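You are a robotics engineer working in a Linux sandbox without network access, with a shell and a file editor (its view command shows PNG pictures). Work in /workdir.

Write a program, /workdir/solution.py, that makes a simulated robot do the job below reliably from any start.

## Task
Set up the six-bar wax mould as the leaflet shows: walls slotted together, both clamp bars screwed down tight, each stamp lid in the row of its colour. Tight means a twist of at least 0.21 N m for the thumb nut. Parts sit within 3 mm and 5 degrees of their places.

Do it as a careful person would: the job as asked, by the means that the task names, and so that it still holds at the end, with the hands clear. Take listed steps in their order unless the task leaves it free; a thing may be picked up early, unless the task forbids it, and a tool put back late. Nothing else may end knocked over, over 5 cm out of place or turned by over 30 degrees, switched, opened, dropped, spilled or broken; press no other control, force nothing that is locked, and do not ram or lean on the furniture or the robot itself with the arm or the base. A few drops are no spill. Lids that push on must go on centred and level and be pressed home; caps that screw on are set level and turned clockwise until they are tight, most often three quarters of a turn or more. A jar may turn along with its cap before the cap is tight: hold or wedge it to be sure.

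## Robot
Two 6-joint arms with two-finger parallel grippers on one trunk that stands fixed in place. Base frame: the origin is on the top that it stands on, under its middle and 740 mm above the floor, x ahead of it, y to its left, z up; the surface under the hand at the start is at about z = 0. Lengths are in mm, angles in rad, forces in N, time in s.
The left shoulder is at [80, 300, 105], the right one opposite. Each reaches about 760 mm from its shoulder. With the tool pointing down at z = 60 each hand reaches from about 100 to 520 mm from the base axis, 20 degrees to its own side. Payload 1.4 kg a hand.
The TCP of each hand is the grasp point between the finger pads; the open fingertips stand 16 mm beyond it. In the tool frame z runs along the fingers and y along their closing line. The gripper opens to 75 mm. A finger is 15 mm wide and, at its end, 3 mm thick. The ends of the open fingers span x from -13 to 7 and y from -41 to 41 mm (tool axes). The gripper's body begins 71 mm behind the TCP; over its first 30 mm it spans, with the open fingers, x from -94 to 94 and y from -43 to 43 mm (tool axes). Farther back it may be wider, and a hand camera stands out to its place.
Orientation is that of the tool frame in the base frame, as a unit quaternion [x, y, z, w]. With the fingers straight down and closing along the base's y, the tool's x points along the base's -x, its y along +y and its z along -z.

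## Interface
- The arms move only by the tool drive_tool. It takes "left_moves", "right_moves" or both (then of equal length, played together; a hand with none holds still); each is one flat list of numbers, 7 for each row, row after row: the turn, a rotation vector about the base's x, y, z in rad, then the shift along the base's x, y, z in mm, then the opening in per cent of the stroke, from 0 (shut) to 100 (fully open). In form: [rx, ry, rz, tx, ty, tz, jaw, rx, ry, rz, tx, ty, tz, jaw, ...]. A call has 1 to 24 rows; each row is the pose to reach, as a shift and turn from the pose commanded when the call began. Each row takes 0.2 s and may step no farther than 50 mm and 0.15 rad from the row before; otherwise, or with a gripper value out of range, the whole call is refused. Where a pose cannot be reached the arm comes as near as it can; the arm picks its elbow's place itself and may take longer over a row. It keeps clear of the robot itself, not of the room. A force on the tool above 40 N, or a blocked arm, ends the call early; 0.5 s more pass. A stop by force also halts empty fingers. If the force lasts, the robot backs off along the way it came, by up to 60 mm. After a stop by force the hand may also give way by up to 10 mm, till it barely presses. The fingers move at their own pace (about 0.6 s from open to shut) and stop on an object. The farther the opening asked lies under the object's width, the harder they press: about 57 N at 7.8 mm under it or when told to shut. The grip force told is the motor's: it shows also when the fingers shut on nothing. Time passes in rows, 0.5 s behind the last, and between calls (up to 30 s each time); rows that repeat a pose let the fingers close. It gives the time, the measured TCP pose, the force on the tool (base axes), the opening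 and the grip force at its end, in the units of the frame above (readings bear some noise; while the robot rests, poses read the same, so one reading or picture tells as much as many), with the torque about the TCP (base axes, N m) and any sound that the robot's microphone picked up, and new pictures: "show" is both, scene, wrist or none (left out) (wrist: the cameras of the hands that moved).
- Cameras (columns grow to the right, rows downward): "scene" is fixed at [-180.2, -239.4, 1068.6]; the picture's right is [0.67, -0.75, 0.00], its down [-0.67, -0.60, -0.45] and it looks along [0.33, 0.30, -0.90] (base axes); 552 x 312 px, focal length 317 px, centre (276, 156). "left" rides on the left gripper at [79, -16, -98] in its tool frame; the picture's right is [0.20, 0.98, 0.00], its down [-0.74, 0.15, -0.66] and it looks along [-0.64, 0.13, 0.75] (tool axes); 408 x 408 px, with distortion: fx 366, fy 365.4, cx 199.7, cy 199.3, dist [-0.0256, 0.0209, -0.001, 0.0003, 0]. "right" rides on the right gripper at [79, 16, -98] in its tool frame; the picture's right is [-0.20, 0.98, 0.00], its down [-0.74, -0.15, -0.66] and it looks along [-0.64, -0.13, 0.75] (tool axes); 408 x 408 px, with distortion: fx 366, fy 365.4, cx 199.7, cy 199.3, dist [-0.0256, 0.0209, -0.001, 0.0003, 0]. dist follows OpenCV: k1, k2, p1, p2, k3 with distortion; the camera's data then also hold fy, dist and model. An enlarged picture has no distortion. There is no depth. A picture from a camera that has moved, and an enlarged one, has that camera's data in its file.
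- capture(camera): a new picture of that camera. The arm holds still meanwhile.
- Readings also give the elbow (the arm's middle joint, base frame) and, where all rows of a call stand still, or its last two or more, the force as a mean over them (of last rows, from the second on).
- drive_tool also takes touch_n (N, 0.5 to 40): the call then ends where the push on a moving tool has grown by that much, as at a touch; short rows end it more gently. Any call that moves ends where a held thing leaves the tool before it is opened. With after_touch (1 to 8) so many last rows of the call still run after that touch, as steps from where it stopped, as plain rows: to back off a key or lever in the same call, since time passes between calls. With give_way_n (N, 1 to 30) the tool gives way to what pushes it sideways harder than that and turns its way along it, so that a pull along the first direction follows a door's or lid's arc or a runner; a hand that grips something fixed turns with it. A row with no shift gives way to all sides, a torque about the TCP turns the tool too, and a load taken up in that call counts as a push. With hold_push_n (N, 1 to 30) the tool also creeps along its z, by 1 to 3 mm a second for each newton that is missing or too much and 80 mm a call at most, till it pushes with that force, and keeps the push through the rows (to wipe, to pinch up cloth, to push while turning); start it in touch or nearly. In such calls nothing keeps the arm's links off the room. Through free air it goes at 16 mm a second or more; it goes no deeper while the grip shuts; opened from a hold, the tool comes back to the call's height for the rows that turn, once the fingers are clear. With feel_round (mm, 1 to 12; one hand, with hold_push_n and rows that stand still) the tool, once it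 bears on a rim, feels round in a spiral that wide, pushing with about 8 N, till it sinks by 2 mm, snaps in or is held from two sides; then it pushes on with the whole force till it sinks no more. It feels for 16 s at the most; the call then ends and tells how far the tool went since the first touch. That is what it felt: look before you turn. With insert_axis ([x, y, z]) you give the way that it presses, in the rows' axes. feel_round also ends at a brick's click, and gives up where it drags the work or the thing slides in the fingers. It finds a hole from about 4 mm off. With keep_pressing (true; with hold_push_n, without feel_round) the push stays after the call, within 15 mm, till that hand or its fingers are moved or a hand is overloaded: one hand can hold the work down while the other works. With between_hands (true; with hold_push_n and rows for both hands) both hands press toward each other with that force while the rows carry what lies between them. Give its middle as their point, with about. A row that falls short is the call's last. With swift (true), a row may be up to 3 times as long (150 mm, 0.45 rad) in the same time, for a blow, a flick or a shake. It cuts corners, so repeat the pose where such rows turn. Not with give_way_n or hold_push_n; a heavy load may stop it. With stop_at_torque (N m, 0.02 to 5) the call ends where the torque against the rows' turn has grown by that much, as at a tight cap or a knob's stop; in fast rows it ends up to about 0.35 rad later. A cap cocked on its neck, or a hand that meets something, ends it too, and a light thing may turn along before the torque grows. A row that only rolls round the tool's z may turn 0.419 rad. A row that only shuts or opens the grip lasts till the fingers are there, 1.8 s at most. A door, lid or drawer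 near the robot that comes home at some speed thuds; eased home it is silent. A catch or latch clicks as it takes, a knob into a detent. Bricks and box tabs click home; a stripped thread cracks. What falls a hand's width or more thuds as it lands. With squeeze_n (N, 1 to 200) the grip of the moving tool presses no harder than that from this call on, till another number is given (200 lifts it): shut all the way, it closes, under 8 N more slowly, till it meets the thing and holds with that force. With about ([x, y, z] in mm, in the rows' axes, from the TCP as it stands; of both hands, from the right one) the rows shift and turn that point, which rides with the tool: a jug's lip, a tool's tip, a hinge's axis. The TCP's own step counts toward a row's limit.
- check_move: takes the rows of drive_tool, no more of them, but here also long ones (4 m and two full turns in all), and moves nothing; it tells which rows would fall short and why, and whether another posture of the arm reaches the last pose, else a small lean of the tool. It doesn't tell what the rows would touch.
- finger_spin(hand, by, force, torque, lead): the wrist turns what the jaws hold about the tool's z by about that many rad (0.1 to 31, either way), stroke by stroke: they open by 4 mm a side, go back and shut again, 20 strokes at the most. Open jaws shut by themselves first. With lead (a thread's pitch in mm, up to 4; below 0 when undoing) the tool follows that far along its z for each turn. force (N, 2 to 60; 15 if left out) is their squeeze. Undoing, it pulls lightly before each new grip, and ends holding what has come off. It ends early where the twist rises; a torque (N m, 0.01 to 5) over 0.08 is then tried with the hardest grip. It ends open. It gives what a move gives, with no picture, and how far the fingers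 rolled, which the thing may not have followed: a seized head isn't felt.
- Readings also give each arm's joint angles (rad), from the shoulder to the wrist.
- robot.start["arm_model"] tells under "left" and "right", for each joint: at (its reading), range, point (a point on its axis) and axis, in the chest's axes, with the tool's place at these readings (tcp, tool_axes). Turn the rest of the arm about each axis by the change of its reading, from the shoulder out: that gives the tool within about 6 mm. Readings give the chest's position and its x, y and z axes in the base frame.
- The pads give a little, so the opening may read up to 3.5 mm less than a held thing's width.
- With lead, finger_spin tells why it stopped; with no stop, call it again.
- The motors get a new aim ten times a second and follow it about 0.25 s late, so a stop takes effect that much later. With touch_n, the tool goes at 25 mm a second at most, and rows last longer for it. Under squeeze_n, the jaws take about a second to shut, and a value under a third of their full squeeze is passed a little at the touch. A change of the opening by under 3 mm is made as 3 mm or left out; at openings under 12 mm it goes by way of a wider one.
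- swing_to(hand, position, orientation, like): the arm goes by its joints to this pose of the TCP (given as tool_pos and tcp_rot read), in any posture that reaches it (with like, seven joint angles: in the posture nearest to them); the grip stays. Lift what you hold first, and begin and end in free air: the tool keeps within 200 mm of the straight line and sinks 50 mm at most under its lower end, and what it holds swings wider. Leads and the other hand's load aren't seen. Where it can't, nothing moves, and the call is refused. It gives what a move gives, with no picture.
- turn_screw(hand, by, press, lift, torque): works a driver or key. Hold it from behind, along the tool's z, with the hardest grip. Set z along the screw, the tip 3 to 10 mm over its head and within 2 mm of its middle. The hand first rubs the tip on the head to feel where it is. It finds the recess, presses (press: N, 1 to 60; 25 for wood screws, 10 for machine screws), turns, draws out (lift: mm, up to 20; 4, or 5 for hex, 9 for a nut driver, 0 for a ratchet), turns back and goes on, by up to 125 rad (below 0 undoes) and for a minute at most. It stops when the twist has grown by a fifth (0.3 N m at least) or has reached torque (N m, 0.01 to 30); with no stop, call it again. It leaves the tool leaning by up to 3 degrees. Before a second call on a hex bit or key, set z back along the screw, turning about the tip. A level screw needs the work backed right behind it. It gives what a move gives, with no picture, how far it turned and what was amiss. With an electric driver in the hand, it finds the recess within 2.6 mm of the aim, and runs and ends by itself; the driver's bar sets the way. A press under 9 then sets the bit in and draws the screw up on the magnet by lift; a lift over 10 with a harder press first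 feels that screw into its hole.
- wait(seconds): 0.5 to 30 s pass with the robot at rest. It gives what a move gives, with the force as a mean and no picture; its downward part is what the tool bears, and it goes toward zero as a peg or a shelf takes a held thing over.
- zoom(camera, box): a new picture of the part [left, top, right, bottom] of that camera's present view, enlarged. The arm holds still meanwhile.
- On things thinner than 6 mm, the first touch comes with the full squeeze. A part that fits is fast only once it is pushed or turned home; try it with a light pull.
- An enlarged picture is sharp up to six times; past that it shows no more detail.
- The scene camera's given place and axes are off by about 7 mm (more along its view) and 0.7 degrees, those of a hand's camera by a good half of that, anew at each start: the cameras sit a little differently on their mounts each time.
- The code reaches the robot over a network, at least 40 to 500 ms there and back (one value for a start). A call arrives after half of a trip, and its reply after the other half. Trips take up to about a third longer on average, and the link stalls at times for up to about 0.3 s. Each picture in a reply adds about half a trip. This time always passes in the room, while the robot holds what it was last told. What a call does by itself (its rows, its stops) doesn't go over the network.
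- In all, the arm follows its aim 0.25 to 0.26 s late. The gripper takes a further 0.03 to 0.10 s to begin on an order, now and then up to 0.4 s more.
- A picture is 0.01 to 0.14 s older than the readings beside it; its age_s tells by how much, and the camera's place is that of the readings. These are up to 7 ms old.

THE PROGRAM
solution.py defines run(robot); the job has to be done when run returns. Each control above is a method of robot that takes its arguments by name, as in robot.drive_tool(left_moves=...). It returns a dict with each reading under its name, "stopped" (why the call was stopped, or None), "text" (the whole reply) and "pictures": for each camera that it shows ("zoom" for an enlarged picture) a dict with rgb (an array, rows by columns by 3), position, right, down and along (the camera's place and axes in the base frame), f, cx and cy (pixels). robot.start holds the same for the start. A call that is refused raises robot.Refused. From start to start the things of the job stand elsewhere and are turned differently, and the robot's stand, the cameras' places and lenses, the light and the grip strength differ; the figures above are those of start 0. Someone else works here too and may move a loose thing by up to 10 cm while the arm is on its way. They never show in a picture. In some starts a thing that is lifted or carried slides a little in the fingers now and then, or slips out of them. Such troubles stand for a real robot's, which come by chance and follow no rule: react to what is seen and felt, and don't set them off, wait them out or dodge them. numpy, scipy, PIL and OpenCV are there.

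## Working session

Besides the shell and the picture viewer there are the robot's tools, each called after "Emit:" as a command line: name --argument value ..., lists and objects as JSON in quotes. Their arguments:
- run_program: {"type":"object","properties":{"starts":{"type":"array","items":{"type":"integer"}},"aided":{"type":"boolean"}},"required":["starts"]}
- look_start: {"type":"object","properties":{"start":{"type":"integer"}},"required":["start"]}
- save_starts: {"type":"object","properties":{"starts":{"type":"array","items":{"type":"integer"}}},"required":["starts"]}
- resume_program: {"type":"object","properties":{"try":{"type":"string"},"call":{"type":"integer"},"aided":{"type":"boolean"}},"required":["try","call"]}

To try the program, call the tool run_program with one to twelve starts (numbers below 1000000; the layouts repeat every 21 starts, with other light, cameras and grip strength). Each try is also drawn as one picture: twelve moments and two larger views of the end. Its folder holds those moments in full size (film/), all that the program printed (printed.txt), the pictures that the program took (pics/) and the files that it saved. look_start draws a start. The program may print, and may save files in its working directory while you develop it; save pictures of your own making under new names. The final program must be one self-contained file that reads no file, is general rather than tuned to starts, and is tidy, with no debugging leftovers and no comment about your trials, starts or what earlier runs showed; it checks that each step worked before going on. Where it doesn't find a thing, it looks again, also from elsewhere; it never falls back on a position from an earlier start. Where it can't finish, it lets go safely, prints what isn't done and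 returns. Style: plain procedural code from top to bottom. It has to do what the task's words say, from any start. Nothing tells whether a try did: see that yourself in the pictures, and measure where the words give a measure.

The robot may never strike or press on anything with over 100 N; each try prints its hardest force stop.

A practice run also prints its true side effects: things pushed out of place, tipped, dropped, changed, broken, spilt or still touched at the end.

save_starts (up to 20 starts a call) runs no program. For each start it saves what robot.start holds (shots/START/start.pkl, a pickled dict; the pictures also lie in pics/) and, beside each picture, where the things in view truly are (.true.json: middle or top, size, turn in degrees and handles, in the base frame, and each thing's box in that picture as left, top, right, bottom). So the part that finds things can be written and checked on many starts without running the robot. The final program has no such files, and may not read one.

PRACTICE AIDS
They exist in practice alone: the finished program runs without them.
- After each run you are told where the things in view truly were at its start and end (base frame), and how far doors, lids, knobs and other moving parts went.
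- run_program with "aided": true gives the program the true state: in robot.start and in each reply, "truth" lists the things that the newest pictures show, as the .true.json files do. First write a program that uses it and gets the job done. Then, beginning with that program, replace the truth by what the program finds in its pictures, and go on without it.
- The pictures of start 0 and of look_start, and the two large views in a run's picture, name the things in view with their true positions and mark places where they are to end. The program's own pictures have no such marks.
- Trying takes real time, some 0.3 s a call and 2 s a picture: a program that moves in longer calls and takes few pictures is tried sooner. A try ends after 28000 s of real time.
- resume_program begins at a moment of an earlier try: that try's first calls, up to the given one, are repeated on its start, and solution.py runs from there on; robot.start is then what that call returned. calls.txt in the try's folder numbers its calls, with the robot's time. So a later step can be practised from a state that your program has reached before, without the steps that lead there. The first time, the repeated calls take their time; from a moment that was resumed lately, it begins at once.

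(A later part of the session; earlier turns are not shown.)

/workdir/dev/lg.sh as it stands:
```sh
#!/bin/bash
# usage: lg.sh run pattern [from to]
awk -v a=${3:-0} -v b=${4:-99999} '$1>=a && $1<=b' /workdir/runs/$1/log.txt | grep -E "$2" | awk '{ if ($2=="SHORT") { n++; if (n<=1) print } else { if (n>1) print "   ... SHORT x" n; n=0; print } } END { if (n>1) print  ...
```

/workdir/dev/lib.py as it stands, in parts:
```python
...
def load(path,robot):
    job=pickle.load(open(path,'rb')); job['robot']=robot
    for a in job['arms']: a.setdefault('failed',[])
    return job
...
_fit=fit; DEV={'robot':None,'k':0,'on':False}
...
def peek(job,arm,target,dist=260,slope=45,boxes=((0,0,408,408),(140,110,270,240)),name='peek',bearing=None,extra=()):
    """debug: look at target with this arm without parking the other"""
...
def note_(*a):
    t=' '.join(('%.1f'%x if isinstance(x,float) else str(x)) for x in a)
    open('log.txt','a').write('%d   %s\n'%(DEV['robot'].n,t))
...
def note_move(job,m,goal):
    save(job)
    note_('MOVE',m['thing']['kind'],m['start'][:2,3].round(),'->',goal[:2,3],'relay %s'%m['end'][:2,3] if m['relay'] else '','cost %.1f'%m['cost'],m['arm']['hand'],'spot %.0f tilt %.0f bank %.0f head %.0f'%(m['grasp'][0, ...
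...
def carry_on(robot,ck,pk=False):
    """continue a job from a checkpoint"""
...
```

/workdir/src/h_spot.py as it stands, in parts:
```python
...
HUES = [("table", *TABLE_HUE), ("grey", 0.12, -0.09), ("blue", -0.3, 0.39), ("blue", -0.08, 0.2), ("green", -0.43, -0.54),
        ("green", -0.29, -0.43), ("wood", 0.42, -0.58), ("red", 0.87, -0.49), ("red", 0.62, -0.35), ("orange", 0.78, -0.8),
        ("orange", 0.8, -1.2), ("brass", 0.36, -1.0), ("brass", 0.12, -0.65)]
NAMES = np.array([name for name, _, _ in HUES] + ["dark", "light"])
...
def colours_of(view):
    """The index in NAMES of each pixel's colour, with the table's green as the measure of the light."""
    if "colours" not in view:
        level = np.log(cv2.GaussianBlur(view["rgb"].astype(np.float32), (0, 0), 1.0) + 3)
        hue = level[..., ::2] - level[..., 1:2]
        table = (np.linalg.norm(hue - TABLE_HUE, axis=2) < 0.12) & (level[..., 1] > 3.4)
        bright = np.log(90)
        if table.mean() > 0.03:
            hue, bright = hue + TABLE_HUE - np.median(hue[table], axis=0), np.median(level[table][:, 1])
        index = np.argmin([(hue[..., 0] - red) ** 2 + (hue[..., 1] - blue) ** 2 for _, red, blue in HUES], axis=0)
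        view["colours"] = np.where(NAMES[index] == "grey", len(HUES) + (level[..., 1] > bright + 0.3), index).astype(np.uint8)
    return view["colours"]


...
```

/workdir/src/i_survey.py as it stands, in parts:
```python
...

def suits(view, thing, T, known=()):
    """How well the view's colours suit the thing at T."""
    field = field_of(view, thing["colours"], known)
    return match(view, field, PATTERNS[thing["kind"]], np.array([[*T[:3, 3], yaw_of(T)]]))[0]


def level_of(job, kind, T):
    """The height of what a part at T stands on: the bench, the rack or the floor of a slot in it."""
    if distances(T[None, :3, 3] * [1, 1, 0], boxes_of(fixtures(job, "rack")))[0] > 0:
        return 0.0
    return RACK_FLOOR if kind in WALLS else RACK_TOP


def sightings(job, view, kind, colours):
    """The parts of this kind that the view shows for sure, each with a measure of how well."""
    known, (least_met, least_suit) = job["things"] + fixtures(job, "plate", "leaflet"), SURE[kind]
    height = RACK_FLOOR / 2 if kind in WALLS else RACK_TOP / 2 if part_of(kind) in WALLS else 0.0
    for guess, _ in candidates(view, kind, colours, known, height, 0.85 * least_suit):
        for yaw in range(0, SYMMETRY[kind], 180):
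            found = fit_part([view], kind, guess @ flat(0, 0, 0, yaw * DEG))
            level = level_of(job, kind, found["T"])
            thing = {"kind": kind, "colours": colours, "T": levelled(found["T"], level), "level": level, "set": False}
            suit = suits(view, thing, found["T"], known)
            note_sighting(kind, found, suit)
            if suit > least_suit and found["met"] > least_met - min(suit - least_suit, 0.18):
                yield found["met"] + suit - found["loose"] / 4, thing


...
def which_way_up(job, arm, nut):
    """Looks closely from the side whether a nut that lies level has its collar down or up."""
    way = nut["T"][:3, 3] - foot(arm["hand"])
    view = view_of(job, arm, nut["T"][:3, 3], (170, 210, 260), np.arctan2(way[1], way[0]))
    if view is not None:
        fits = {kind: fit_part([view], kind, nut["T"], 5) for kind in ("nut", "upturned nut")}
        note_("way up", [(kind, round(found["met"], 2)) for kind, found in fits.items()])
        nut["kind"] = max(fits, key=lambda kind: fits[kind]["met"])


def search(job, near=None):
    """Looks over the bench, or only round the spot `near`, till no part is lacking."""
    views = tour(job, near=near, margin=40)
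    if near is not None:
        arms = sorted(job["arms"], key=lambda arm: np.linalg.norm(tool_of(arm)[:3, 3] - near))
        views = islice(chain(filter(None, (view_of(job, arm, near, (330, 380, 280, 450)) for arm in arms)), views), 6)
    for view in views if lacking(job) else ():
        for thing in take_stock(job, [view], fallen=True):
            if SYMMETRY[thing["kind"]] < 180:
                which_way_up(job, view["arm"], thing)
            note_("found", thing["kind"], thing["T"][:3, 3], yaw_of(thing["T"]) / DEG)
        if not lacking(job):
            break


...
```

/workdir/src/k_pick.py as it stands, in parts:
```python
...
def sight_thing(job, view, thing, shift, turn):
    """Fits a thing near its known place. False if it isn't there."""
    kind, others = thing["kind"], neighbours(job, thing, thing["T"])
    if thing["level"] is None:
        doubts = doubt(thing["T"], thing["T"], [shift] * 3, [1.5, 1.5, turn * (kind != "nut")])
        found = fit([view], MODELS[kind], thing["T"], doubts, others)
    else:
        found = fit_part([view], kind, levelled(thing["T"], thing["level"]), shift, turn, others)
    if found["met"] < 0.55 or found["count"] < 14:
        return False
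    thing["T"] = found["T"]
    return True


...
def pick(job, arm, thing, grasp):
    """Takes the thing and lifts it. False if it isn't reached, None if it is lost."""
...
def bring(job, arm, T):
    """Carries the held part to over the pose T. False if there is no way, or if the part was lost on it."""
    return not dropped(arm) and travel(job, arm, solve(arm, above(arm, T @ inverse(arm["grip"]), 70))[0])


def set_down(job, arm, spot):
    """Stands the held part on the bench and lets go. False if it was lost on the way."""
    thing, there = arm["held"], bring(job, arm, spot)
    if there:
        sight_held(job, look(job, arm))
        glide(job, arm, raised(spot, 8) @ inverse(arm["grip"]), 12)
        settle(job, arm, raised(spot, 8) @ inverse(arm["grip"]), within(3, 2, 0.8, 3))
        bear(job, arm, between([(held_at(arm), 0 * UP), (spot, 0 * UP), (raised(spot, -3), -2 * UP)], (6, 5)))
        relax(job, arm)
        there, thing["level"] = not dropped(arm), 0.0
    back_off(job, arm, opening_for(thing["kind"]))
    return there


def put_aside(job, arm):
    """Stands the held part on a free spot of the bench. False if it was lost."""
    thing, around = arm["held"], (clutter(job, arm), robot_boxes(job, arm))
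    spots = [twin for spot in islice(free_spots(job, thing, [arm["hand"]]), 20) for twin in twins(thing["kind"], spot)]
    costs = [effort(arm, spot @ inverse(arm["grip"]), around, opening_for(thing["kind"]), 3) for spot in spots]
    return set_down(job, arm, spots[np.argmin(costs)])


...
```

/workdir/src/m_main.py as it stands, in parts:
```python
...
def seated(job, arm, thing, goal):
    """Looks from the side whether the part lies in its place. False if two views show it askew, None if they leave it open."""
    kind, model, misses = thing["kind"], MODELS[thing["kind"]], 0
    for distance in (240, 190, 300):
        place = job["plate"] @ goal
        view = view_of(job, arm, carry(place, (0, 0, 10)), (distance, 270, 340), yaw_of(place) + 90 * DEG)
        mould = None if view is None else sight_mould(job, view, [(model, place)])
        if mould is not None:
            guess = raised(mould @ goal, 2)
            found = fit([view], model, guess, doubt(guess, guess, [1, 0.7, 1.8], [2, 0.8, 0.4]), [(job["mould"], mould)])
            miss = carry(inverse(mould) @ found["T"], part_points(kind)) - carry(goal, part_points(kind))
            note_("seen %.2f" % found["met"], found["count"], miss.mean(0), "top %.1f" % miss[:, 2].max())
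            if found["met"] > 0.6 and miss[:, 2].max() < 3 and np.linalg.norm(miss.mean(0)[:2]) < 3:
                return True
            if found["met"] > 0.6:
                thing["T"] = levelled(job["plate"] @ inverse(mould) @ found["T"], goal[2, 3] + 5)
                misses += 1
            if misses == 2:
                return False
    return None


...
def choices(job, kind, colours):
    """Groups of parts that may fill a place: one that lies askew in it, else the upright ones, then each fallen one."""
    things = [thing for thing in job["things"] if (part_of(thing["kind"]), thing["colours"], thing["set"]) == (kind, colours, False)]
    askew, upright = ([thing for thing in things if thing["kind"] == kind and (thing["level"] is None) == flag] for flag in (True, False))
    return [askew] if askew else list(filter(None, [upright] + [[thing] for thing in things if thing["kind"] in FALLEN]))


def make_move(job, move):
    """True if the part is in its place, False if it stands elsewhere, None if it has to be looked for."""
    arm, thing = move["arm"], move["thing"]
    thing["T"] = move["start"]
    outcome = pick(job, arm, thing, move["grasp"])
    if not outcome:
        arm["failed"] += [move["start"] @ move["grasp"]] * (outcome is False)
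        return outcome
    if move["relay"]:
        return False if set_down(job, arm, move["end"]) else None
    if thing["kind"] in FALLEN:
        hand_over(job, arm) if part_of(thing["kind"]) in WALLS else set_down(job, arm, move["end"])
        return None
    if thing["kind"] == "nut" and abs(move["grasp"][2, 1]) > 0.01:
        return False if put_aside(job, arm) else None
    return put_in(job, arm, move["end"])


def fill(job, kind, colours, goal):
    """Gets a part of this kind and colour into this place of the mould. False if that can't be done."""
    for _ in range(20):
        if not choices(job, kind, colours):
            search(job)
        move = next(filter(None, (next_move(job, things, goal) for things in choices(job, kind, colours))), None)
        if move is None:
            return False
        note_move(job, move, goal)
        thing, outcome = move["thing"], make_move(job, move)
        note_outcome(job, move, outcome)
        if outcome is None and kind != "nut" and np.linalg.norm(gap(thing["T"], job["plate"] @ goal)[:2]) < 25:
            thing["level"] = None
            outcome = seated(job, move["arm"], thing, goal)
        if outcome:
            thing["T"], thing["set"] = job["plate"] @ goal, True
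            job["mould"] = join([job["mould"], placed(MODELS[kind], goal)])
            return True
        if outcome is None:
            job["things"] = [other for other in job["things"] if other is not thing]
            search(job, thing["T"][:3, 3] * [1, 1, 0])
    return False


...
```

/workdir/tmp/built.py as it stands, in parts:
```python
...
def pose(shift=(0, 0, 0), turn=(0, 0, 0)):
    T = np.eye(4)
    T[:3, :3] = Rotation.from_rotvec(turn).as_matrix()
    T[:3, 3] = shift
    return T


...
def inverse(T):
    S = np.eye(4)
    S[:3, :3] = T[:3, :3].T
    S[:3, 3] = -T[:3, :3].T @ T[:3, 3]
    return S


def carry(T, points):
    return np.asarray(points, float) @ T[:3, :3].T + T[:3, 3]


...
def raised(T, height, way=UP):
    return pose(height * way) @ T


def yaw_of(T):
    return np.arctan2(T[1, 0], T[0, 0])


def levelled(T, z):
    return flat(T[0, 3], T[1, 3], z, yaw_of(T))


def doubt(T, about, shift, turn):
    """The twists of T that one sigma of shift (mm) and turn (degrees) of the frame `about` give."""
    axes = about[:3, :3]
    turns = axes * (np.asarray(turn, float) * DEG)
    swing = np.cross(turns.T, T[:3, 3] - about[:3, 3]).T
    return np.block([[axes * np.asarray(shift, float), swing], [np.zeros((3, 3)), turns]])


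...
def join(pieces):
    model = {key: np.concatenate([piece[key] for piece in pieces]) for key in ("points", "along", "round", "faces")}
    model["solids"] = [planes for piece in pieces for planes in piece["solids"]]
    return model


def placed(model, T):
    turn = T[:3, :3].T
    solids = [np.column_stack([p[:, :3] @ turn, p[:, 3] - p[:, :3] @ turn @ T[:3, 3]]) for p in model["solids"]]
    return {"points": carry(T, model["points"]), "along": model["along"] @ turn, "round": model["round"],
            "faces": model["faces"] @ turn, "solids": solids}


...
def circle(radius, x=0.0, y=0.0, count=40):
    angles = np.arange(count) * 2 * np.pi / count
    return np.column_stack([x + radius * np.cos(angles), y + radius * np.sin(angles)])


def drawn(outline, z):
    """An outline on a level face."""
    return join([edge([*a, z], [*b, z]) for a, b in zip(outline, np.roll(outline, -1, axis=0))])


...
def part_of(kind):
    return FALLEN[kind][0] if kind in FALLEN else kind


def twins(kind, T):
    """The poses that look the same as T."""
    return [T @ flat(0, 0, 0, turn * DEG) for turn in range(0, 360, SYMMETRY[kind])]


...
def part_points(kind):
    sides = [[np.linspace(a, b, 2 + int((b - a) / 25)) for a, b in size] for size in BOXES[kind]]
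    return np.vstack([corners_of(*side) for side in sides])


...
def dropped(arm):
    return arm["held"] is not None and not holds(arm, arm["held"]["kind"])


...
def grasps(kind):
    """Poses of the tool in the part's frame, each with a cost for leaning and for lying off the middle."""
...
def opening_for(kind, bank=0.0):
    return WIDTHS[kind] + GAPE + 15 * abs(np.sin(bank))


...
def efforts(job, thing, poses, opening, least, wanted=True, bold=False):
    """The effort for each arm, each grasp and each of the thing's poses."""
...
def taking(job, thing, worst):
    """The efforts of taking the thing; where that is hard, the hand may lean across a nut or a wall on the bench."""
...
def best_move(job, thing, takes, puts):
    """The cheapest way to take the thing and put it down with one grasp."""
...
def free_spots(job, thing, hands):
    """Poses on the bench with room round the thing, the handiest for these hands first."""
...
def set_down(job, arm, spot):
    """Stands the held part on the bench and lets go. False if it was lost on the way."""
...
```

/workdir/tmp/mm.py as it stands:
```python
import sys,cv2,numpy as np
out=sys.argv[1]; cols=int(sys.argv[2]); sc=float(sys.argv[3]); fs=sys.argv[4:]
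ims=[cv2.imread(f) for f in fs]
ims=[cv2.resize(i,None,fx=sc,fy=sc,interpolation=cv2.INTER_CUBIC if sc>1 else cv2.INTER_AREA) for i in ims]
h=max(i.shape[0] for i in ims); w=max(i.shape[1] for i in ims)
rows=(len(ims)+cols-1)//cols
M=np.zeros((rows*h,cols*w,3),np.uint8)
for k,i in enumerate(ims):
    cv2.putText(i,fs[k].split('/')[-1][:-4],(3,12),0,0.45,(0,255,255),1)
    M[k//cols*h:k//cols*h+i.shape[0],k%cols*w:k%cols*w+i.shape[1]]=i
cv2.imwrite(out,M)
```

View /workdir/tmp/a.png

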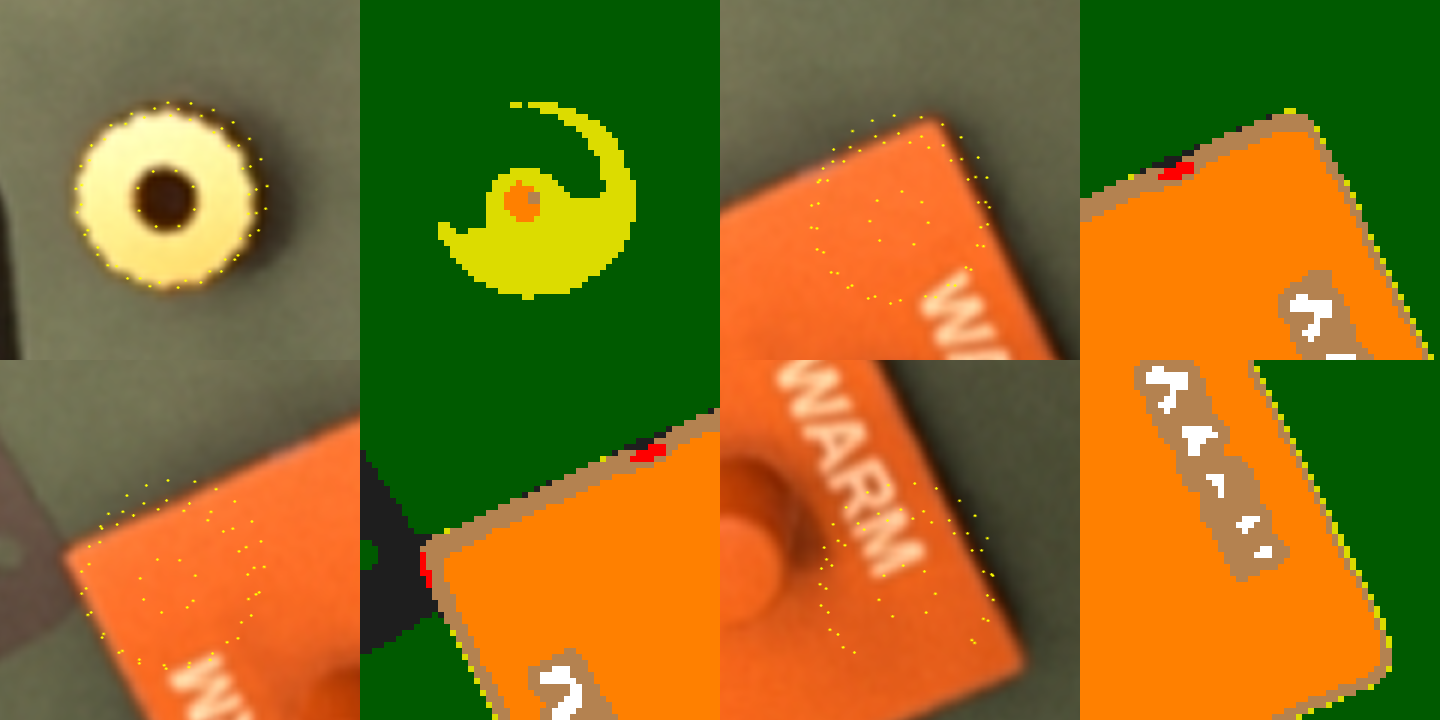

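```bash
cd /workdir; W=130 dev/lg.sh 050_start109 "." 480 570 | grep -v dab; echo; W=130 dev/lg.sh 050_start111 "." 470 552 | grep -v dab; echo;  W=130 dev/lg.sh 050_start110 "." 0 360 | tail -22; echo; W=130 dev/lg.sh 050_start114 "." 0 260 | tail -20
```

```text
509   low [ 0.15 -0.03  6.53] 6.8
510   swayed [ 1.78 -0.16 -1.24] -0.2
511   swayed [ 1.89  0.57 -0.88] -0.6
519   seen 0.97 69 [0.04 0.19 1.96] top 3.5
522   seen 0.94 80 [0.58 0.37 2.2 ] top 3.1
522   OUTCOME False [([479.0, 1.0, 44.0], -90.0, 0)]
522   MOVE bar [481.  -1.] -> [78.  0.]  cost 4.2 right spot -20 tilt 35 bank 0 head 90 t 350
540   gripped 19.4
553   rim -2.5
555   low [-0.08  1.81  8.47] 10.0
556   swayed [0.92 2.28 0.2 ] 1.3
557   swayed [1.38 2.11 1.11] 2.9
565   seen 0.98 68 [-0.32  0.51  0.63] top 1.6
565   OUTCOME True [([479.0, -1.0, 44.0], -90.0, 0)]

477   rim -2.5
494   low [0.06 0.08 3.98] 4.9
495   swayed [1.46 0.53 3.07] 3.9
496   swayed [ 1.79 -0.07  1.14] 1.5
504   seen 0.93 68 [0.12 0.04 1.68] top 3.9
507   seen 0.97 73 [ 0.88 -1.18  1.74] top 3.3
507   OUTCOME False [([479.0, 0.0, 44.0], -90.0, 0)]
507   MOVE bar [480.  -0.] -> [78.  0.]  cost 3.7 right spot -20 tilt 30 bank 0 head 90 t 347
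525   gripped 19.2
534   rim 0.5
542   low [-0.14  0.12 -0.  ] 0.2
543   swayed [ 2.63 -0.56 -0.57] 0.2
544   swayed [ 1.67  0.03 -2.18] -1.6
552   seen 1.00 67 [ 0.44 -1.06 -0.11] top 0.6
552   OUTCOME True [([479.0, -1.0, 44.0], -90.0, 0)]
552   MOVE bar [165.  73.] -> [-78.   0.]  cost 1.3 right spot -9 tilt 5 bank 0 head 89 t 398

170   survey views 51 lacking [('short wall', ('red', 'orange'))] [('orange', 'red'), ('green',), ('blue',)]
288   sighting flat short wall [371. 304.   7.] yaw 0 met 0.59 suit -0.49 loose 0.5
288   sighting flat short wall [377. 342.   8.] yaw -180 met 0.61 suit -0.16 loose 0.7
288   found short wall [376.72 321.25   4.  ] -0.0
288   MOVE long wall [377. 211.] -> [63.  0.]  cost 1.9 left spot -30 tilt 25 bank 0 head 360 t -0
300   gripped 7.6
311   corner [ 8.56  0.76 -2.76]
312   laid [ 1.79  2.97 -0.49] -0.5
314   pressed [ 1.    1.96 -0.87] -0.2
320   seen 0.80 231 [-0.26 -0.11  6.71] top 7.1
323   seen 0.83 229 [-0.16  0.17  6.59] top 6.7
323   OUTCOME False [([464.0, 0.0, 27.0], -90.0, 0)]
323   MOVE long wall [464.  -2.] -> [63.  0.]  cost 2.3 right spot -30 tilt 25 bank 0 head 90 t 41
343   gripped 7.6
356   corner [10.26 -0.52 -1.78]
357   laid [ 1.52 -2.73 -1.5 ] -1.0
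359   pressed [0.7  1.44 0.86] 0.9

185   survey views 56 lacking [] [('orange', 'red'), ('green',), ('blue',)]
185   MOVE long wall [376. 209.] -> [63.  0.]  cost 2.0 left spot -30 tilt 25 bank 0 head 360 t -0
198   gripped 7.6
209   corner [ 6.76 -8.13  3.09]
210   laid [1.52 4.2  0.45] 2.0
212   pressed [0.75 1.21 0.09] 0.7
218   seen 0.83 229 [ 0.45 -0.16  5.79] top 6.0
221   seen 0.84 227 [-0.1   0.24  6.64] top 7.0
221   OUTCOME False [([464.0, 0.0, 27.0], -90.0, 0)]
221   MOVE long wall [464.  -2.] -> [63.  0.]  cost 2.4 left spot -30 tilt 25 bank 0 head 270 t 50
237   gripped 7.7
247   corner [ 8.77  0.74 -1.87]
248   laid [ 0.37  3.06 -2.11] -1.2
250   pressed [ 0.39  1.35 -1.34] -1.1
256   seen 0.81 228 [-0.37  0.37  6.59] top 6.7
259   seen 0.94 163 [-0.23  0.3  -0.24] top -0.1
259   OUTCOME True [([464.0, 0.0, 27.0], -90.0, 0)]
259   MOVE long wall [376. 283.] -> [0. 0.]  cost 0.8 left spot -15 tilt 10 bank 0 head 0 t 87
```

```bash
cd /workdir; ls runs/050_start114/fits | grep -E "^02(18|21|56|59)" | tr '\n' ' '; ls runs/050_start109/fits | grep -E "^05(19|22|65)"| tr '\n' ' '; python3 tmp/mm.py tmp/a.png 2 1 $(ls runs/050_start114/fits/0221_*longwall.jpg runs/050_start114/fits/0259_*longwall.jpg runs/050_start109/fits/0519_*bar.jpg runs/050_start109/fits/0522_*bar.jpg)
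```

```text
0218_349_plate.jpg 0218_350_longwall.jpg 0221_351_plate.jpg 0221_352_longwall.jpg 0256_360_plate.jpg 0256_361_longwall.jpg 0259_362_plate.jpg 0259_363_longwall.jpg 0519_355_mould.jpg 0519_356_bar.jpg 0522_357_mould.jpg 0522_358_bar.jpg 0565_366_mould.jpg 0565_367_bar.jpg 
```

View /workdir/tmp/a.png

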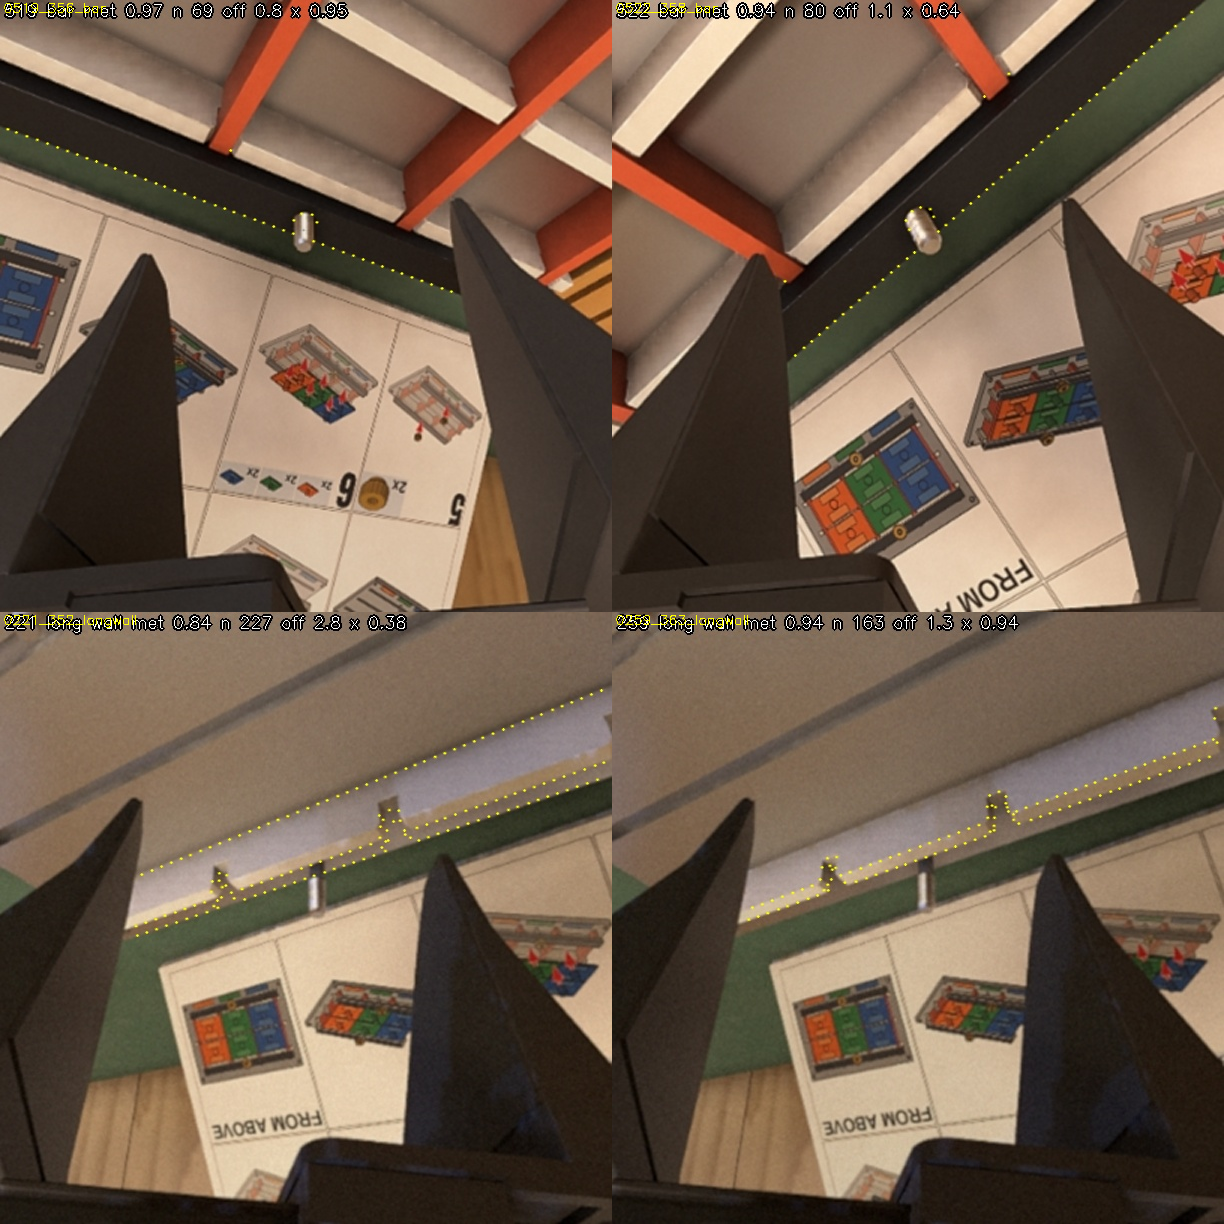

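```bash
cd /workdir; python3 - <<'E'
import sys; sys.path.insert(0,'dev'); from ed import sub
sub('h_spot.py','''        view["colours"] = np.where(NAMES[index] == "grey", len(HUES) + (level[..., 1] > bright + 0.3), index).astype(np.uint8)
''','''        plain = (NAMES[index] == "grey") | ((NAMES[index] == "table") & (level[..., 1] > max(bright + 0.45, np.log(200))))
        view["colours"] = np.where(plain, len(HUES) + (level[..., 1] > bright + 0.3), index).astype(np.uint8)
''')
sub('i_survey.py','''            if suit > least_suit and found["met"] > least_met - min(suit - least_suit, 0.18):
''','''            on_bench = abs((inverse(job["plate"]) @ found["T"])[1, 3]) < 620
            if on_bench and suit > least_suit and found["met"] > least_met - min(suit - least_suit, 0.18):
''')
sub('k_pick.py','''levelled(thing["T"], thing["level"]), shift''','''levelled(thing["T"], thing["T"][2, 3]), shift''')
sub('m_main.py','''    thing["T"] = move["start"]
    outcome = pick(job, arm, thing, move["grasp"])
''','''    thing["T"] = move["start"]
    outcome = pick(job, arm, thing, move["grasp"])
''')
sub('m_main.py','''        if not choices(job, kind, colours):
            search(job)
        move = next(filter(None, (next_move(job, things, goal) for things in choices(job, kind, colours))), None)
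        if move is None:
            return False
''','''        move = plan(job, kind, colours, goal)
        if move is None:
            return False
''')
sub('m_main.py','''def make_move(job, move):''','''def plan(job, kind, colours, goal):
    """The next move toward filling this place. Where there is none, the parts are looked for anew."""
    for _ in range(3):
        groups = choices(job, kind, colours)
        for move in filter(None, (next_move(job, things, goal) for things in groups)):
            return move
        forget(job, sum(groups, []))
        search(job)
    return None


def make_move(job, move):''')
sub('m_main.py','''            job["things"] = [other for other in job["things"] if other is not thing]
''','''            forget(job, [thing])
''')
sub('i_survey.py','''def suits(view''','''def forget(job, things):
    job["things"] = [thing for thing in job["things"] if not any(thing is other for other in things)]


def suits(view''')
sub('m_main.py','''            guess = raised(mould @ goal, 2)
            found = fit([view], model, guess, doubt(guess, guess, [1, 0.7, 1.8], [2, 0.8, 0.4]), [(job["mould"], mould)])
''','''            seat, others = mould @ goal, [(job["mould"], mould)]
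            home = fit([view], model, seat, doubt(seat, seat, [1, 0.7, 0.5], [2, 0.2, 0.4]), others)
            askew = fit([view], model, raised(seat, 3), doubt(seat, seat, [1, 0.7, 2], [2, 0.8, 0.4]), others)
            found = home if home["met"] > askew["met"] - 0.06 else askew
''')
sub('m_main.py','''note_("seen %.2f" % found["met"], found''','''note_("seen %.2f %.2f" % (home["met"], askew["met"]), found''')
E
grep -n "level" src/k_pick.py src/m_main.py src/j_plan.py src/l_place.py | cut -c1-170
```

```text
src/k_pick.py:15:    if thing["level"] is None:
src/k_pick.py:19:        found = fit_part([view], kind, levelled(thing["T"], thing["T"][2, 3]), shift, turn, others)
src/k_pick.py:107:        outcome = False if thing["level"] is None else None
src/k_pick.py:146:        there, thing["level"] = not dropped(arm), 0.0
src/k_pick.py:186:            wall.update(kind=kind, T=held_at(arm) @ upright, level=None)
src/m_main.py:22:                thing["T"] = levelled(job["plate"] @ inverse(mould) @ found["T"], goal[2, 3] + 5)
src/m_main.py:38:            thing["level"] = None
src/m_main.py:47:    askew, upright = ([thing for thing in things if thing["kind"] == kind and (thing["level"] is None) == flag] for flag in (True, False))
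src/m_main.py:90:            thing["level"] = None
src/j_plan.py:96:        if thing["level"] == 0 and (takes["least"].min() > 1.3 + bank / (15 * DEG) or np.isfinite(takes["table"]).sum() < 6):
src/l_place.py:145:        nut["T"], nut["level"] = T, None
```

```bash
cd /workdir; ls runs/050_start115/ck_* | sed 's/.*ck_//' | sort -n | head -1; cat > dev/nutflip.py <<'E'
import lib
from lib import *
def tip(job,nut,angle):
    rolls=[pose(turn=(0,angle*DEG,0))]; kind=nut['kind']
    rolls=[raised(r,-carry(r,part_points(kind))[:,2].min()) for r in rolls]
    spots=[s for h in HANDS for s in islice(free_spots(job,dict(nut,kind='nut'),[h]),2)]
    poses=[T@r for s in spots for T in twins('nut',s)[::2] for r in rolls]
    puts=efforts(job,nut,poses,opening_for(kind)-2,8,[abs(g[2,0])>0.5 for g,_ in grasps(kind)])
    m=best_move(job,nut,taking(job,nut,np.inf),puts); note_move(job,m,m['end'])
    nut['T']=m['start']; print(pick(job,m['arm'],nut,m['grasp']),set_down(job,m['arm'],m['end']))
    return again(job,nut,m)
def again(job,nut,m):
    forget(job,[nut]); n=len(job['things']); search(job,nut['T'][:3,3]*[1,1,0])
    print(job['robot'].n,[(t['kind'],t['T'][:3,3].round(),round(yaw_of(t['T'])/DEG)) for t in job['things'][n:]],[(x['centre'],x['yaw'],x['tilt']) for x in job['robot'].seen if x['name']=='thumb nut'])
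    lib.peek(job,m['arm'],nut['T'][:3,3]*[1,1,0]+[0,0,10],200,name='peek%d'%job['robot'].n)
    return job['things'][-1]
def go(robot,ck):
    job,steps=carry_on(robot,ck,True); job['robot'].limit=job['robot'].n+400
    nut=max((t for t in job['things'] if t['kind']=='nut'),key=lambda t:t['T'][0,3])
    nut=tip(job,nut,80)
    if nut['kind']=='rolled nut': nut=tip(job,nut,80)
    for _ in range(4):
        if nut['kind']=='nut': break
        m=next_move(job,[nut],np.eye(4)); note_move(job,m,m['end']); print('move',nut['kind'],make_move(job,m))
        nut=again(job,nut,m)
E
cat > solution.py <<'E'
import sys; sys.path.insert(0,'/workdir/dev'); import nutflip
def run(robot): nutflip.go(robot,'050_start115/ck_CK.pkl')
E
N=$(ls runs/050_start115/ck_* | sed 's/.*ck_//;s/.pkl//' | sort -n | head -1); sed -i "s/CK/$N/" solution.py; cat solution.py
```

```text
148.pkl
import sys; sys.path.insert(0,'/workdir/dev'); import nutflip
def run(robot): nutflip.go(robot,'050_start115/ck_148.pkl')
```

Emit:
resume_program --try "050_start115" --call 148 --aided true

```text
start 115: the program ran to its end; ended at 489 s after 119 calls; force stops 0; side effects: none; picture: runs/051_start115/film.png
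truly, at the start (base frame, mm): long mould wall middle [376.0, 412.0, 21.0], turned 0.0 degrees; long mould wall middle [376.0, 448.0, 21.0], turned 0.0 degrees; long mould wall middle [376.0, 484.0, 21.0], turned 0.0 degrees; short mould wall middle [376.0, 520.0, 18.0], turned 0.0 degrees; short mould wall middle [376.0, 556.0, 18.0], turned 0.0 degrees; short mould wall middle [266.0, 676.0, 14.0], turned -170.0 degrees; short mould wall middle [376.0, 628.0, 18.0], turned 0.0 degrees; clamp bar middle [184.0, 205.0, 6.0], turned -102.0 degrees; clamp bar middle [258.0, 216.0, 6.0], turned -91.0 degrees; stamp lid middle [396.0, -46.0, 16.0], turned -94.0 degrees; stamp lid middle [673.0, -166.0, 16.0], turned -63.0 degrees; stamp lid middle [280.0, -50.0, 16.0], turned -58.0 degrees; stamp lid middle [524.0, -147.0, 16.0], turned 76.0 degrees; stamp lid middle [412.0, -304.0, 16.0], turned -150.0 degrees; thumb nut middle [189.0, -38.0, 9.0], turned -159.0 degrees; thumb nut middle [101.0, -74.0, 9.0], turned 101.0 degrees
truly, at the end (base frame, mm): long mould wall middle [376.0, 412.0, 21.0], turned 0.0 degrees; long mould wall middle [376.0, 448.0, 21.0], turned 0.0 degrees; long mould wall middle [376.0, 484.0, 21.0], turned 0.0 degrees; short mould wall middle [376.0, 520.0, 18.0], turned 0.0 degrees; short mould wall middle [376.0, 556.0, 18.0], turned 0.0 degrees; short mould wall middle [266.0, 676.0, 14.0], turned -170.0 degrees; short mould wall middle [376.0, 628.0, 18.0], turned 0.0 degrees; clamp bar middle [184.0, 205.0, 6.0], turned -102.0 degrees; clamp bar middle [258.0, 216.0, 6.0], turned -91.0 degrees; stamp lid middle [396.0, -46.0, 16.0], turned -94.0 degrees; stamp lid middle [313.0, -191.0, 16.0], turned -103.0 degrees; stamp lid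 middle [673.0, -166.0, 16.0], turned -63.0 degrees; stamp lid middle [280.0, -50.0, 16.0], turned -58.0 degrees; stamp lid middle [524.0, -147.0, 16.0], turned 76.0 degrees; stamp lid middle [412.0, -304.0, 16.0], turned -150.0 degrees; thumb nut middle [146.0, 15.0, 9.0], turned 172.0 degrees
True True
177 [('rolled nut', array([129., 598.,   0.]), 179)] [([135.0, 598.0, 13.0], 90.0, 90), ([101.0, -74.0, 9.0], 101.0, 0)]
True False
219 [('rolled nut', array([126., 597.,   0.]), 177)] [([133.0, 597.0, 13.0], 88.0, 90), ([101.0, -74.0, 9.0], 101.0, 0)]
move rolled nut None
261 [('nut', array([148.,  14.,   0.]), -5)] [([146.0, 15.0, 9.0], 172.0, 0), ([101.0, -74.0, 9.0], 101.0, 0)]
```

```bash
cd /workdir; ls runs/051_start115/*.png; W=150 dev/lg.sh 051_start115 "MOVE|found|gripped|way up|NOPATH|SHORT|sighting (nut|rolled nut|upturned nut) \[ ?1[234]"; python3 tmp/mm.py tmp/a.png 1 0.75 $(ls runs/051_start115/peek*.png | head -1) $(ls runs/051_start115/peek*.png | tail -1)
```

```text
runs/051_start115/film.png
runs/051_start115/peek177.png
runs/051_start115/peek219.png
runs/051_start115/peek261.png
148   MOVE nut [189. -39.] -> [140. 600.]  cost 2.9 left spot -7 tilt 40 bank 0 head 252 t -0
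161   gripped 26.7
177   sighting upturned nut [133. 598.   1.] yaw 31 met 0.53 suit 0.99 loose 0.4
177   sighting rolled nut [130. 598.   0.] yaw -2 met 0.86 suit 0.95 loose 0.5
177   sighting rolled nut [129. 598.   1.] yaw 179 met 0.94 suit 0.93 loose 0.5
177   found rolled nut [129.02 597.97   0.  ] 179.2
183   MOVE rolled nut [129. 598.] -> [140.   0.]  cost inf left spot 5 tilt -40 bank 0 head 179 t 33
201   gripped 25.1
203   SHORT None [('left ', 'row 15 (row 15: joint 4 at its end (1 is at the shoulder); short by 4.0 mm and 0.035 rad)')] [ 0.77  0.81  1.56  1.82 -0.
   ... SHORT x5
213   NOPATH left [ 1.8   0.25  1.87  1.26 -0.69  1.25] [-0.92  1.71  1.04  2.75 -0.77 -0.6 ]
219   sighting upturned nut [125. 598.  -1.] yaw 58 met 0.54 suit 0.70 loose 0.4
219   sighting rolled nut [127. 597.  -0.] yaw -3 met 0.68 suit 0.97 loose 0.6
219   sighting rolled nut [126. 597.   0.] yaw 177 met 0.97 suit 0.92 loose 0.5
219   found rolled nut [125.94 597.17   0.  ] 176.7
225   MOVE rolled nut [126. 597.] -> [140.   0.]  cost 3.3 left spot 4 tilt -35 bank 0 head 177 t 82
240   gripped 25.1
257   sighting upturned nut [148.  14.  -3.] yaw 24 met 0.72 suit 1.00 loose 0.3
257   sighting rolled nut [147.  14.  -0.] yaw 41 met 0.79 suit 0.87 loose 0.6
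257   sighting rolled nut [140.  11.   0.] yaw -140 met 0.51 suit 0.66 loose 0.7
261   way up [('nut', np.float64(0.89)), ('upturned nut', np.float64(0.6))]
261   found nut [147.67  13.57   0.  ] -4.7
```

View /workdir/tmp/a.png

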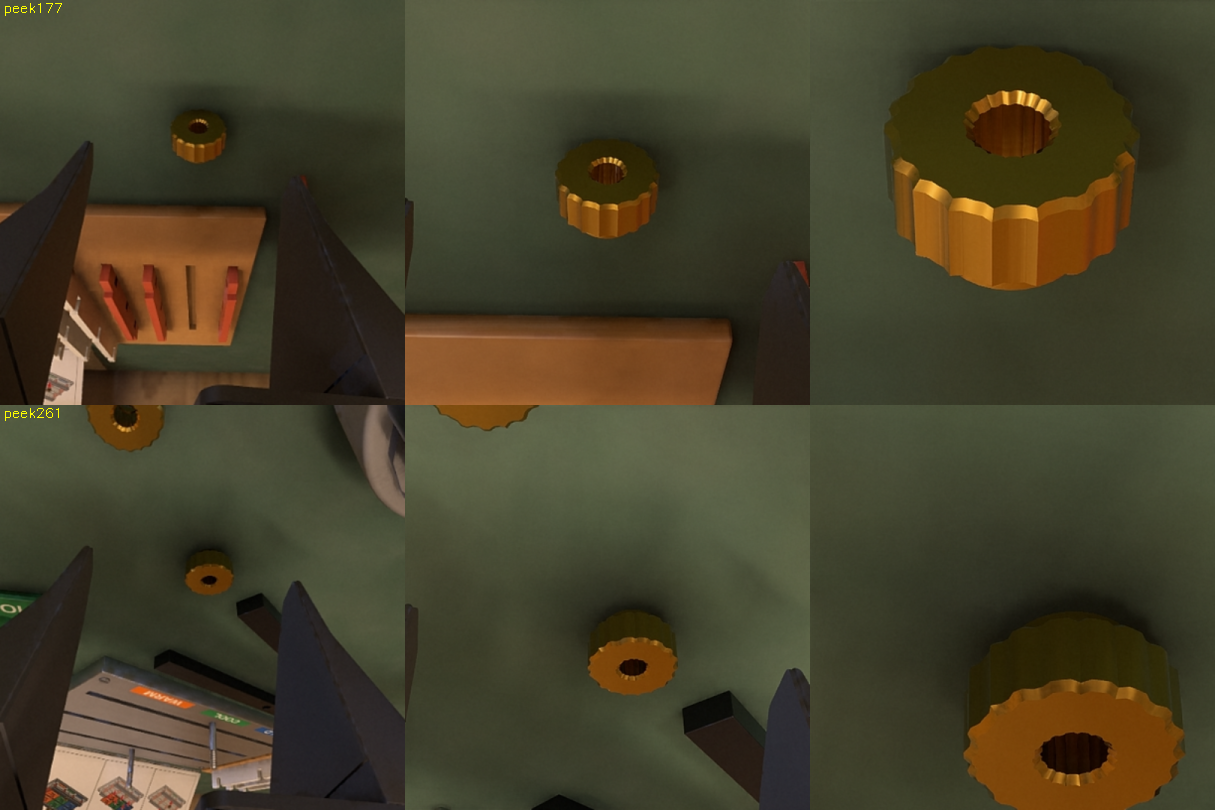

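```bash
cd /workdir; python3 - <<'E'
import sys; sys.path.insert(0,'dev'); from ed import sub
sub('i_survey.py','''    """Looks closely from the side whether a nut that lies level has its collar down or up."""''','''    """Looks closely from the side how a nut lies."""''')
sub('i_survey.py','''for kind in ("nut", "upturned nut")}''','''for kind in ("nut", "upturned nut", nut["kind"])}''')
sub('i_survey.py','''            if SYMMETRY[thing["kind"]] < 180:
''','''            if part_of(thing["kind"]) == "nut":
''')
sub('k_pick.py','''def set_down(job, arm, spot):
    """Stands the held part on the bench and lets go. False if it was lost on the way."""
    thing, there = arm["held"], bring(job, arm, spot)
    if there:
''','''def set_down(job, arm, spots):
    """Stands the held part on the first of the spots that it gets to, else where it was. False if it was lost."""
    thing = arm["held"]
    spot = next((spot for spot in [*spots, thing["T"]] if bring(job, arm, spot)), None)
    there = spot is not None
    if there:
''')
sub('k_pick.py','''not dropped(arm), 0.0
''','''not dropped(arm), level_of(job, thing["kind"], spot)
''')
sub('k_pick.py','''    return set_down(job, arm, spots[np.argmin(costs)])''','''    return set_down(job, arm, [spots[index] for index in np.argsort(costs)[:3] if np.isfinite(costs[index])])''')
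sub('m_main.py','''set_down(job, arm, move["end"])''','''set_down(job, arm, [move["end"]])''',0)
E
sed -i "s/set_down(job,m\['arm'\],m\['end'\])/set_down(job,m['arm'],[m['end']])/; s/spots=\[s for h in HANDS for s in islice(free_spots(job,dict(nut,kind='nut'),\[h\]),2)\]/spots=[s for s in islice(free_spots(job,dict(nut,kind='nut'),HANDS),3)]/; s/nut=tip(job,nut,80)$/nut=tip(job,nut,80)/" dev/nutflip.py; sed -i "s/for T in twins('nut',s)\[::2\]/for T in twins('nut',s)/" dev/nutflip.py; grep -n "spots=" dev/nutflip.py
```

```text
6:    spots=[s for s in islice(free_spots(job,dict(nut,kind='nut'),HANDS),3)]
```

Emit:
resume_program --try "050_start115" --call 148 --aided true

```text
start 115: the program ran to its end; ended at 482 s after 171 calls; force stops 0; side effects: none; picture: runs/052_start115/film.png
truly, at the start (base frame, mm): long mould wall middle [376.0, 412.0, 21.0], turned 0.0 degrees; long mould wall middle [376.0, 448.0, 21.0], turned 0.0 degrees; long mould wall middle [376.0, 484.0, 21.0], turned 0.0 degrees; short mould wall middle [376.0, 520.0, 18.0], turned 0.0 degrees; short mould wall middle [376.0, 556.0, 18.0], turned 0.0 degrees; short mould wall middle [266.0, 676.0, 14.0], turned -170.0 degrees; short mould wall middle [376.0, 628.0, 18.0], turned 0.0 degrees; clamp bar middle [184.0, 205.0, 6.0], turned -102.0 degrees; clamp bar middle [258.0, 216.0, 6.0], turned -91.0 degrees; stamp lid middle [396.0, -46.0, 16.0], turned -94.0 degrees; stamp lid middle [673.0, -166.0, 16.0], turned -63.0 degrees; stamp lid middle [280.0, -50.0, 16.0], turned -58.0 degrees; stamp lid middle [524.0, -147.0, 16.0], turned 76.0 degrees; stamp lid middle [412.0, -304.0, 16.0], turned -150.0 degrees; thumb nut middle [189.0, -38.0, 9.0],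 turned -159.0 degrees; thumb nut middle [101.0, -74.0, 9.0], turned 101.0 degrees
truly, at the end (base frame, mm): long mould wall middle [376.0, 412.0, 21.0], turned 0.0 degrees; long mould wall middle [376.0, 448.0, 21.0], turned 0.0 degrees; long mould wall middle [376.0, 484.0, 21.0], turned 0.0 degrees; short mould wall middle [376.0, 520.0, 18.0], turned 0.0 degrees; short mould wall middle [376.0, 556.0, 18.0], turned 0.0 degrees; short mould wall middle [266.0, 676.0, 14.0], turned -170.0 degrees; short mould wall middle [376.0, 628.0, 18.0], turned 0.0 degrees; clamp bar middle [184.0, 205.0, 6.0], turned -102.0 degrees; clamp bar middle [258.0, 216.0, 6.0], turned -91.0 degrees; stamp lid middle [396.0, -46.0, 16.0], turned -94.0 degrees; stamp lid middle [313.0, -191.0, 16.0], turned -103.0 degrees; stamp lid middle [673.0, -166.0, 16.0], turned -63.0 degrees; stamp lid middle [280.0, -50.0, 16.0], turned -58.0 degrees; stamp lid middle [524.0, -147.0, 16.0], turned 76.0 degrees; stamp lid middle [412.0, -304.0, 16.0], turned -150.0 degrees; thumb nut middle [374.0, -251.0, 9.0], turned 126.0 degrees
True True
186 [('rolled nut', array([91.,  4.,  0.]), -1)] [([87.0, 5.0, 13.0], 89.0, 90)]
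True True
253 [('rolled nut', array([90., -5.,  0.]), -2)] [([86.0, -2.0, 13.0], 89.0, 90)]
move rolled nut None
314 [('nut', array([ 374., -251.,    0.]), -13)] [([374.0, -251.0, 9.0], 126.0, 0)]
```

```bash
cd /workdir; W=150 dev/lg.sh 052_start115 "MOVE|found|gripped|way up|NOPATH|SHORT"; python3 tmp/mm.py tmp/a.png 1 0.6 $(ls runs/052_start115/peek*.png | head -2)
```

```text
148   MOVE nut [189. -39.] -> [80.  0.]  cost 3.1 right spot -7 tilt 40 bank 0 head 117 t -0
163   gripped 26.7
186   way up [('nut', np.float64(0.46)), ('upturned nut', np.float64(0.53)), ('rolled nut', np.float64(0.75))]
186   found rolled nut [90.59  4.05  0.  ] -0.8
216   MOVE rolled nut [91.  4.] -> [140.   0.]  cost inf left spot 5 tilt -40 bank 0 head 359 t 45
228   gripped 25.1
230   SHORT None [('left ', 'row 4 (row 4: joint 4 at its end (1 is at the shoulder); short by 3.0 mm and 0.052 rad)')] [-0.92  1.73  1.04  2.76 -0.77
   ... SHORT x4
237   NOPATH left [-1.02  0.52  1.66  1.43 -0.6   0.86] [-0.92  1.72  1.04  2.76 -0.77 -0.6 ]
253   way up [('nut', np.float64(0.55)), ('upturned nut', np.float64(0.6)), ('rolled nut', np.float64(0.91))]
253   found rolled nut [89.9  -4.55  0.  ] -1.8
282   MOVE rolled nut [90. -5.] -> [ 380. -240.]  cost 3.8 right spot 4 tilt -35 bank 0 head 358 t 86
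296   gripped 25.1
314   way up [('nut', np.float64(0.91)), ('upturned nut', np.float64(0.73))]
314   found nut [ 373.59 -251.15    0.  ] -12.8
```

View /workdir/tmp/a.png

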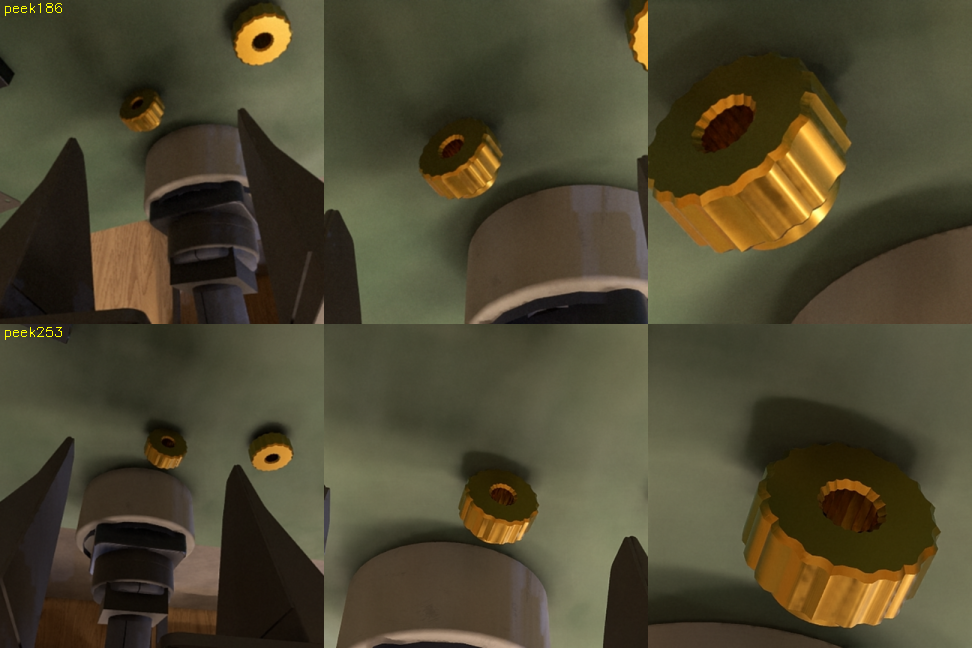

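```bash
cd /workdir; cat > tmp/t92.py <<'E'
import sys; sys.path.insert(0,'/workdir/dev')
from lib import *
import lib
D=[pickle.load(open(f,'rb')) for f in sorted(glob.glob('/workdir/runs/05[12]_start115/fits/*.pkl'))]
D=[d for d in D if isinstance(d['model'],str) and d['model']=='rolled nut' and d['r']['met']>0.74]
print(len(D))
for r in (8,9,9.5,10,10.5,11,11.5,12):
    C=join([peg(r,0,6.2,rims=(True,False)),placed(drawn(circle(4.5),0),pose(turn=(np.pi,0,0)))])
    M=placed(join([MODELS['nut'],C]),FALLEN['rolled nut'][1])
    print(r,np.mean([lib._fit([d['view']],M,d['r']['T'],doubt(d['r']['T'],d['r']['T'],[1,1,1],[.3,.3,3]),d['others'])['met'] for d in D]).round(3))
E
python3 tmp/t92.py; sed -i "s/if nut\['kind'\]=='rolled nut': nut=tip(job,nut,80)/if nut['kind']=='rolled nut': nut=tip(job,nut,65,6)/; s/def tip(job,nut,angle):/def tip(job,nut,angle,up=0):/; s/rolls=\[raised(r,-carry/rolls=[raised(r,up-carry/" dev/nutflip.py; sed -i "s/spots=\[s for s in islice(free_spots(job,dict(nut,kind='nut'),HANDS),3)\]/spots=[s for s in islice(free_spots(job,dict(nut,kind='nut'),['right']),4)]/" dev/nutflip.py; sed -i "s/note_move(job,m,m\['end'\])\$/note_move(job,m,m['end']); assert np.isfinite(m['cost'])/" dev/nutflip.py; head -10 dev/nutflip.py | cut -c1-150
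```

```text
20
8 0.867
9 0.884
9.5 0.839
10 0.841
10.5 0.811
11 0.813
11.5 0.801
12 0.798
import lib
from lib import *
def tip(job,nut,angle,up=0):
    rolls=[pose(turn=(0,angle*DEG,0))]; kind=nut['kind']
    rolls=[raised(r,up-carry(r,part_points(kind))[:,2].min()) for r in rolls]
    spots=[s for s in islice(free_spots(job,dict(nut,kind='nut'),['right']),4)]
    poses=[T@r for s in spots for T in twins('nut',s) for r in rolls]
    puts=efforts(job,nut,poses,opening_for(kind)-2,8,[abs(g[2,0])>0.5 for g,_ in grasps(kind)])
    m=best_move(job,nut,taking(job,nut,np.inf),puts); note_move(job,m,m['end']); assert np.isfinite(m['cost'])
    nut['T']=m['start']; print(pick(job,m['arm'],nut,m['grasp']),set_down(job,m['arm'],[m['end']]))
```

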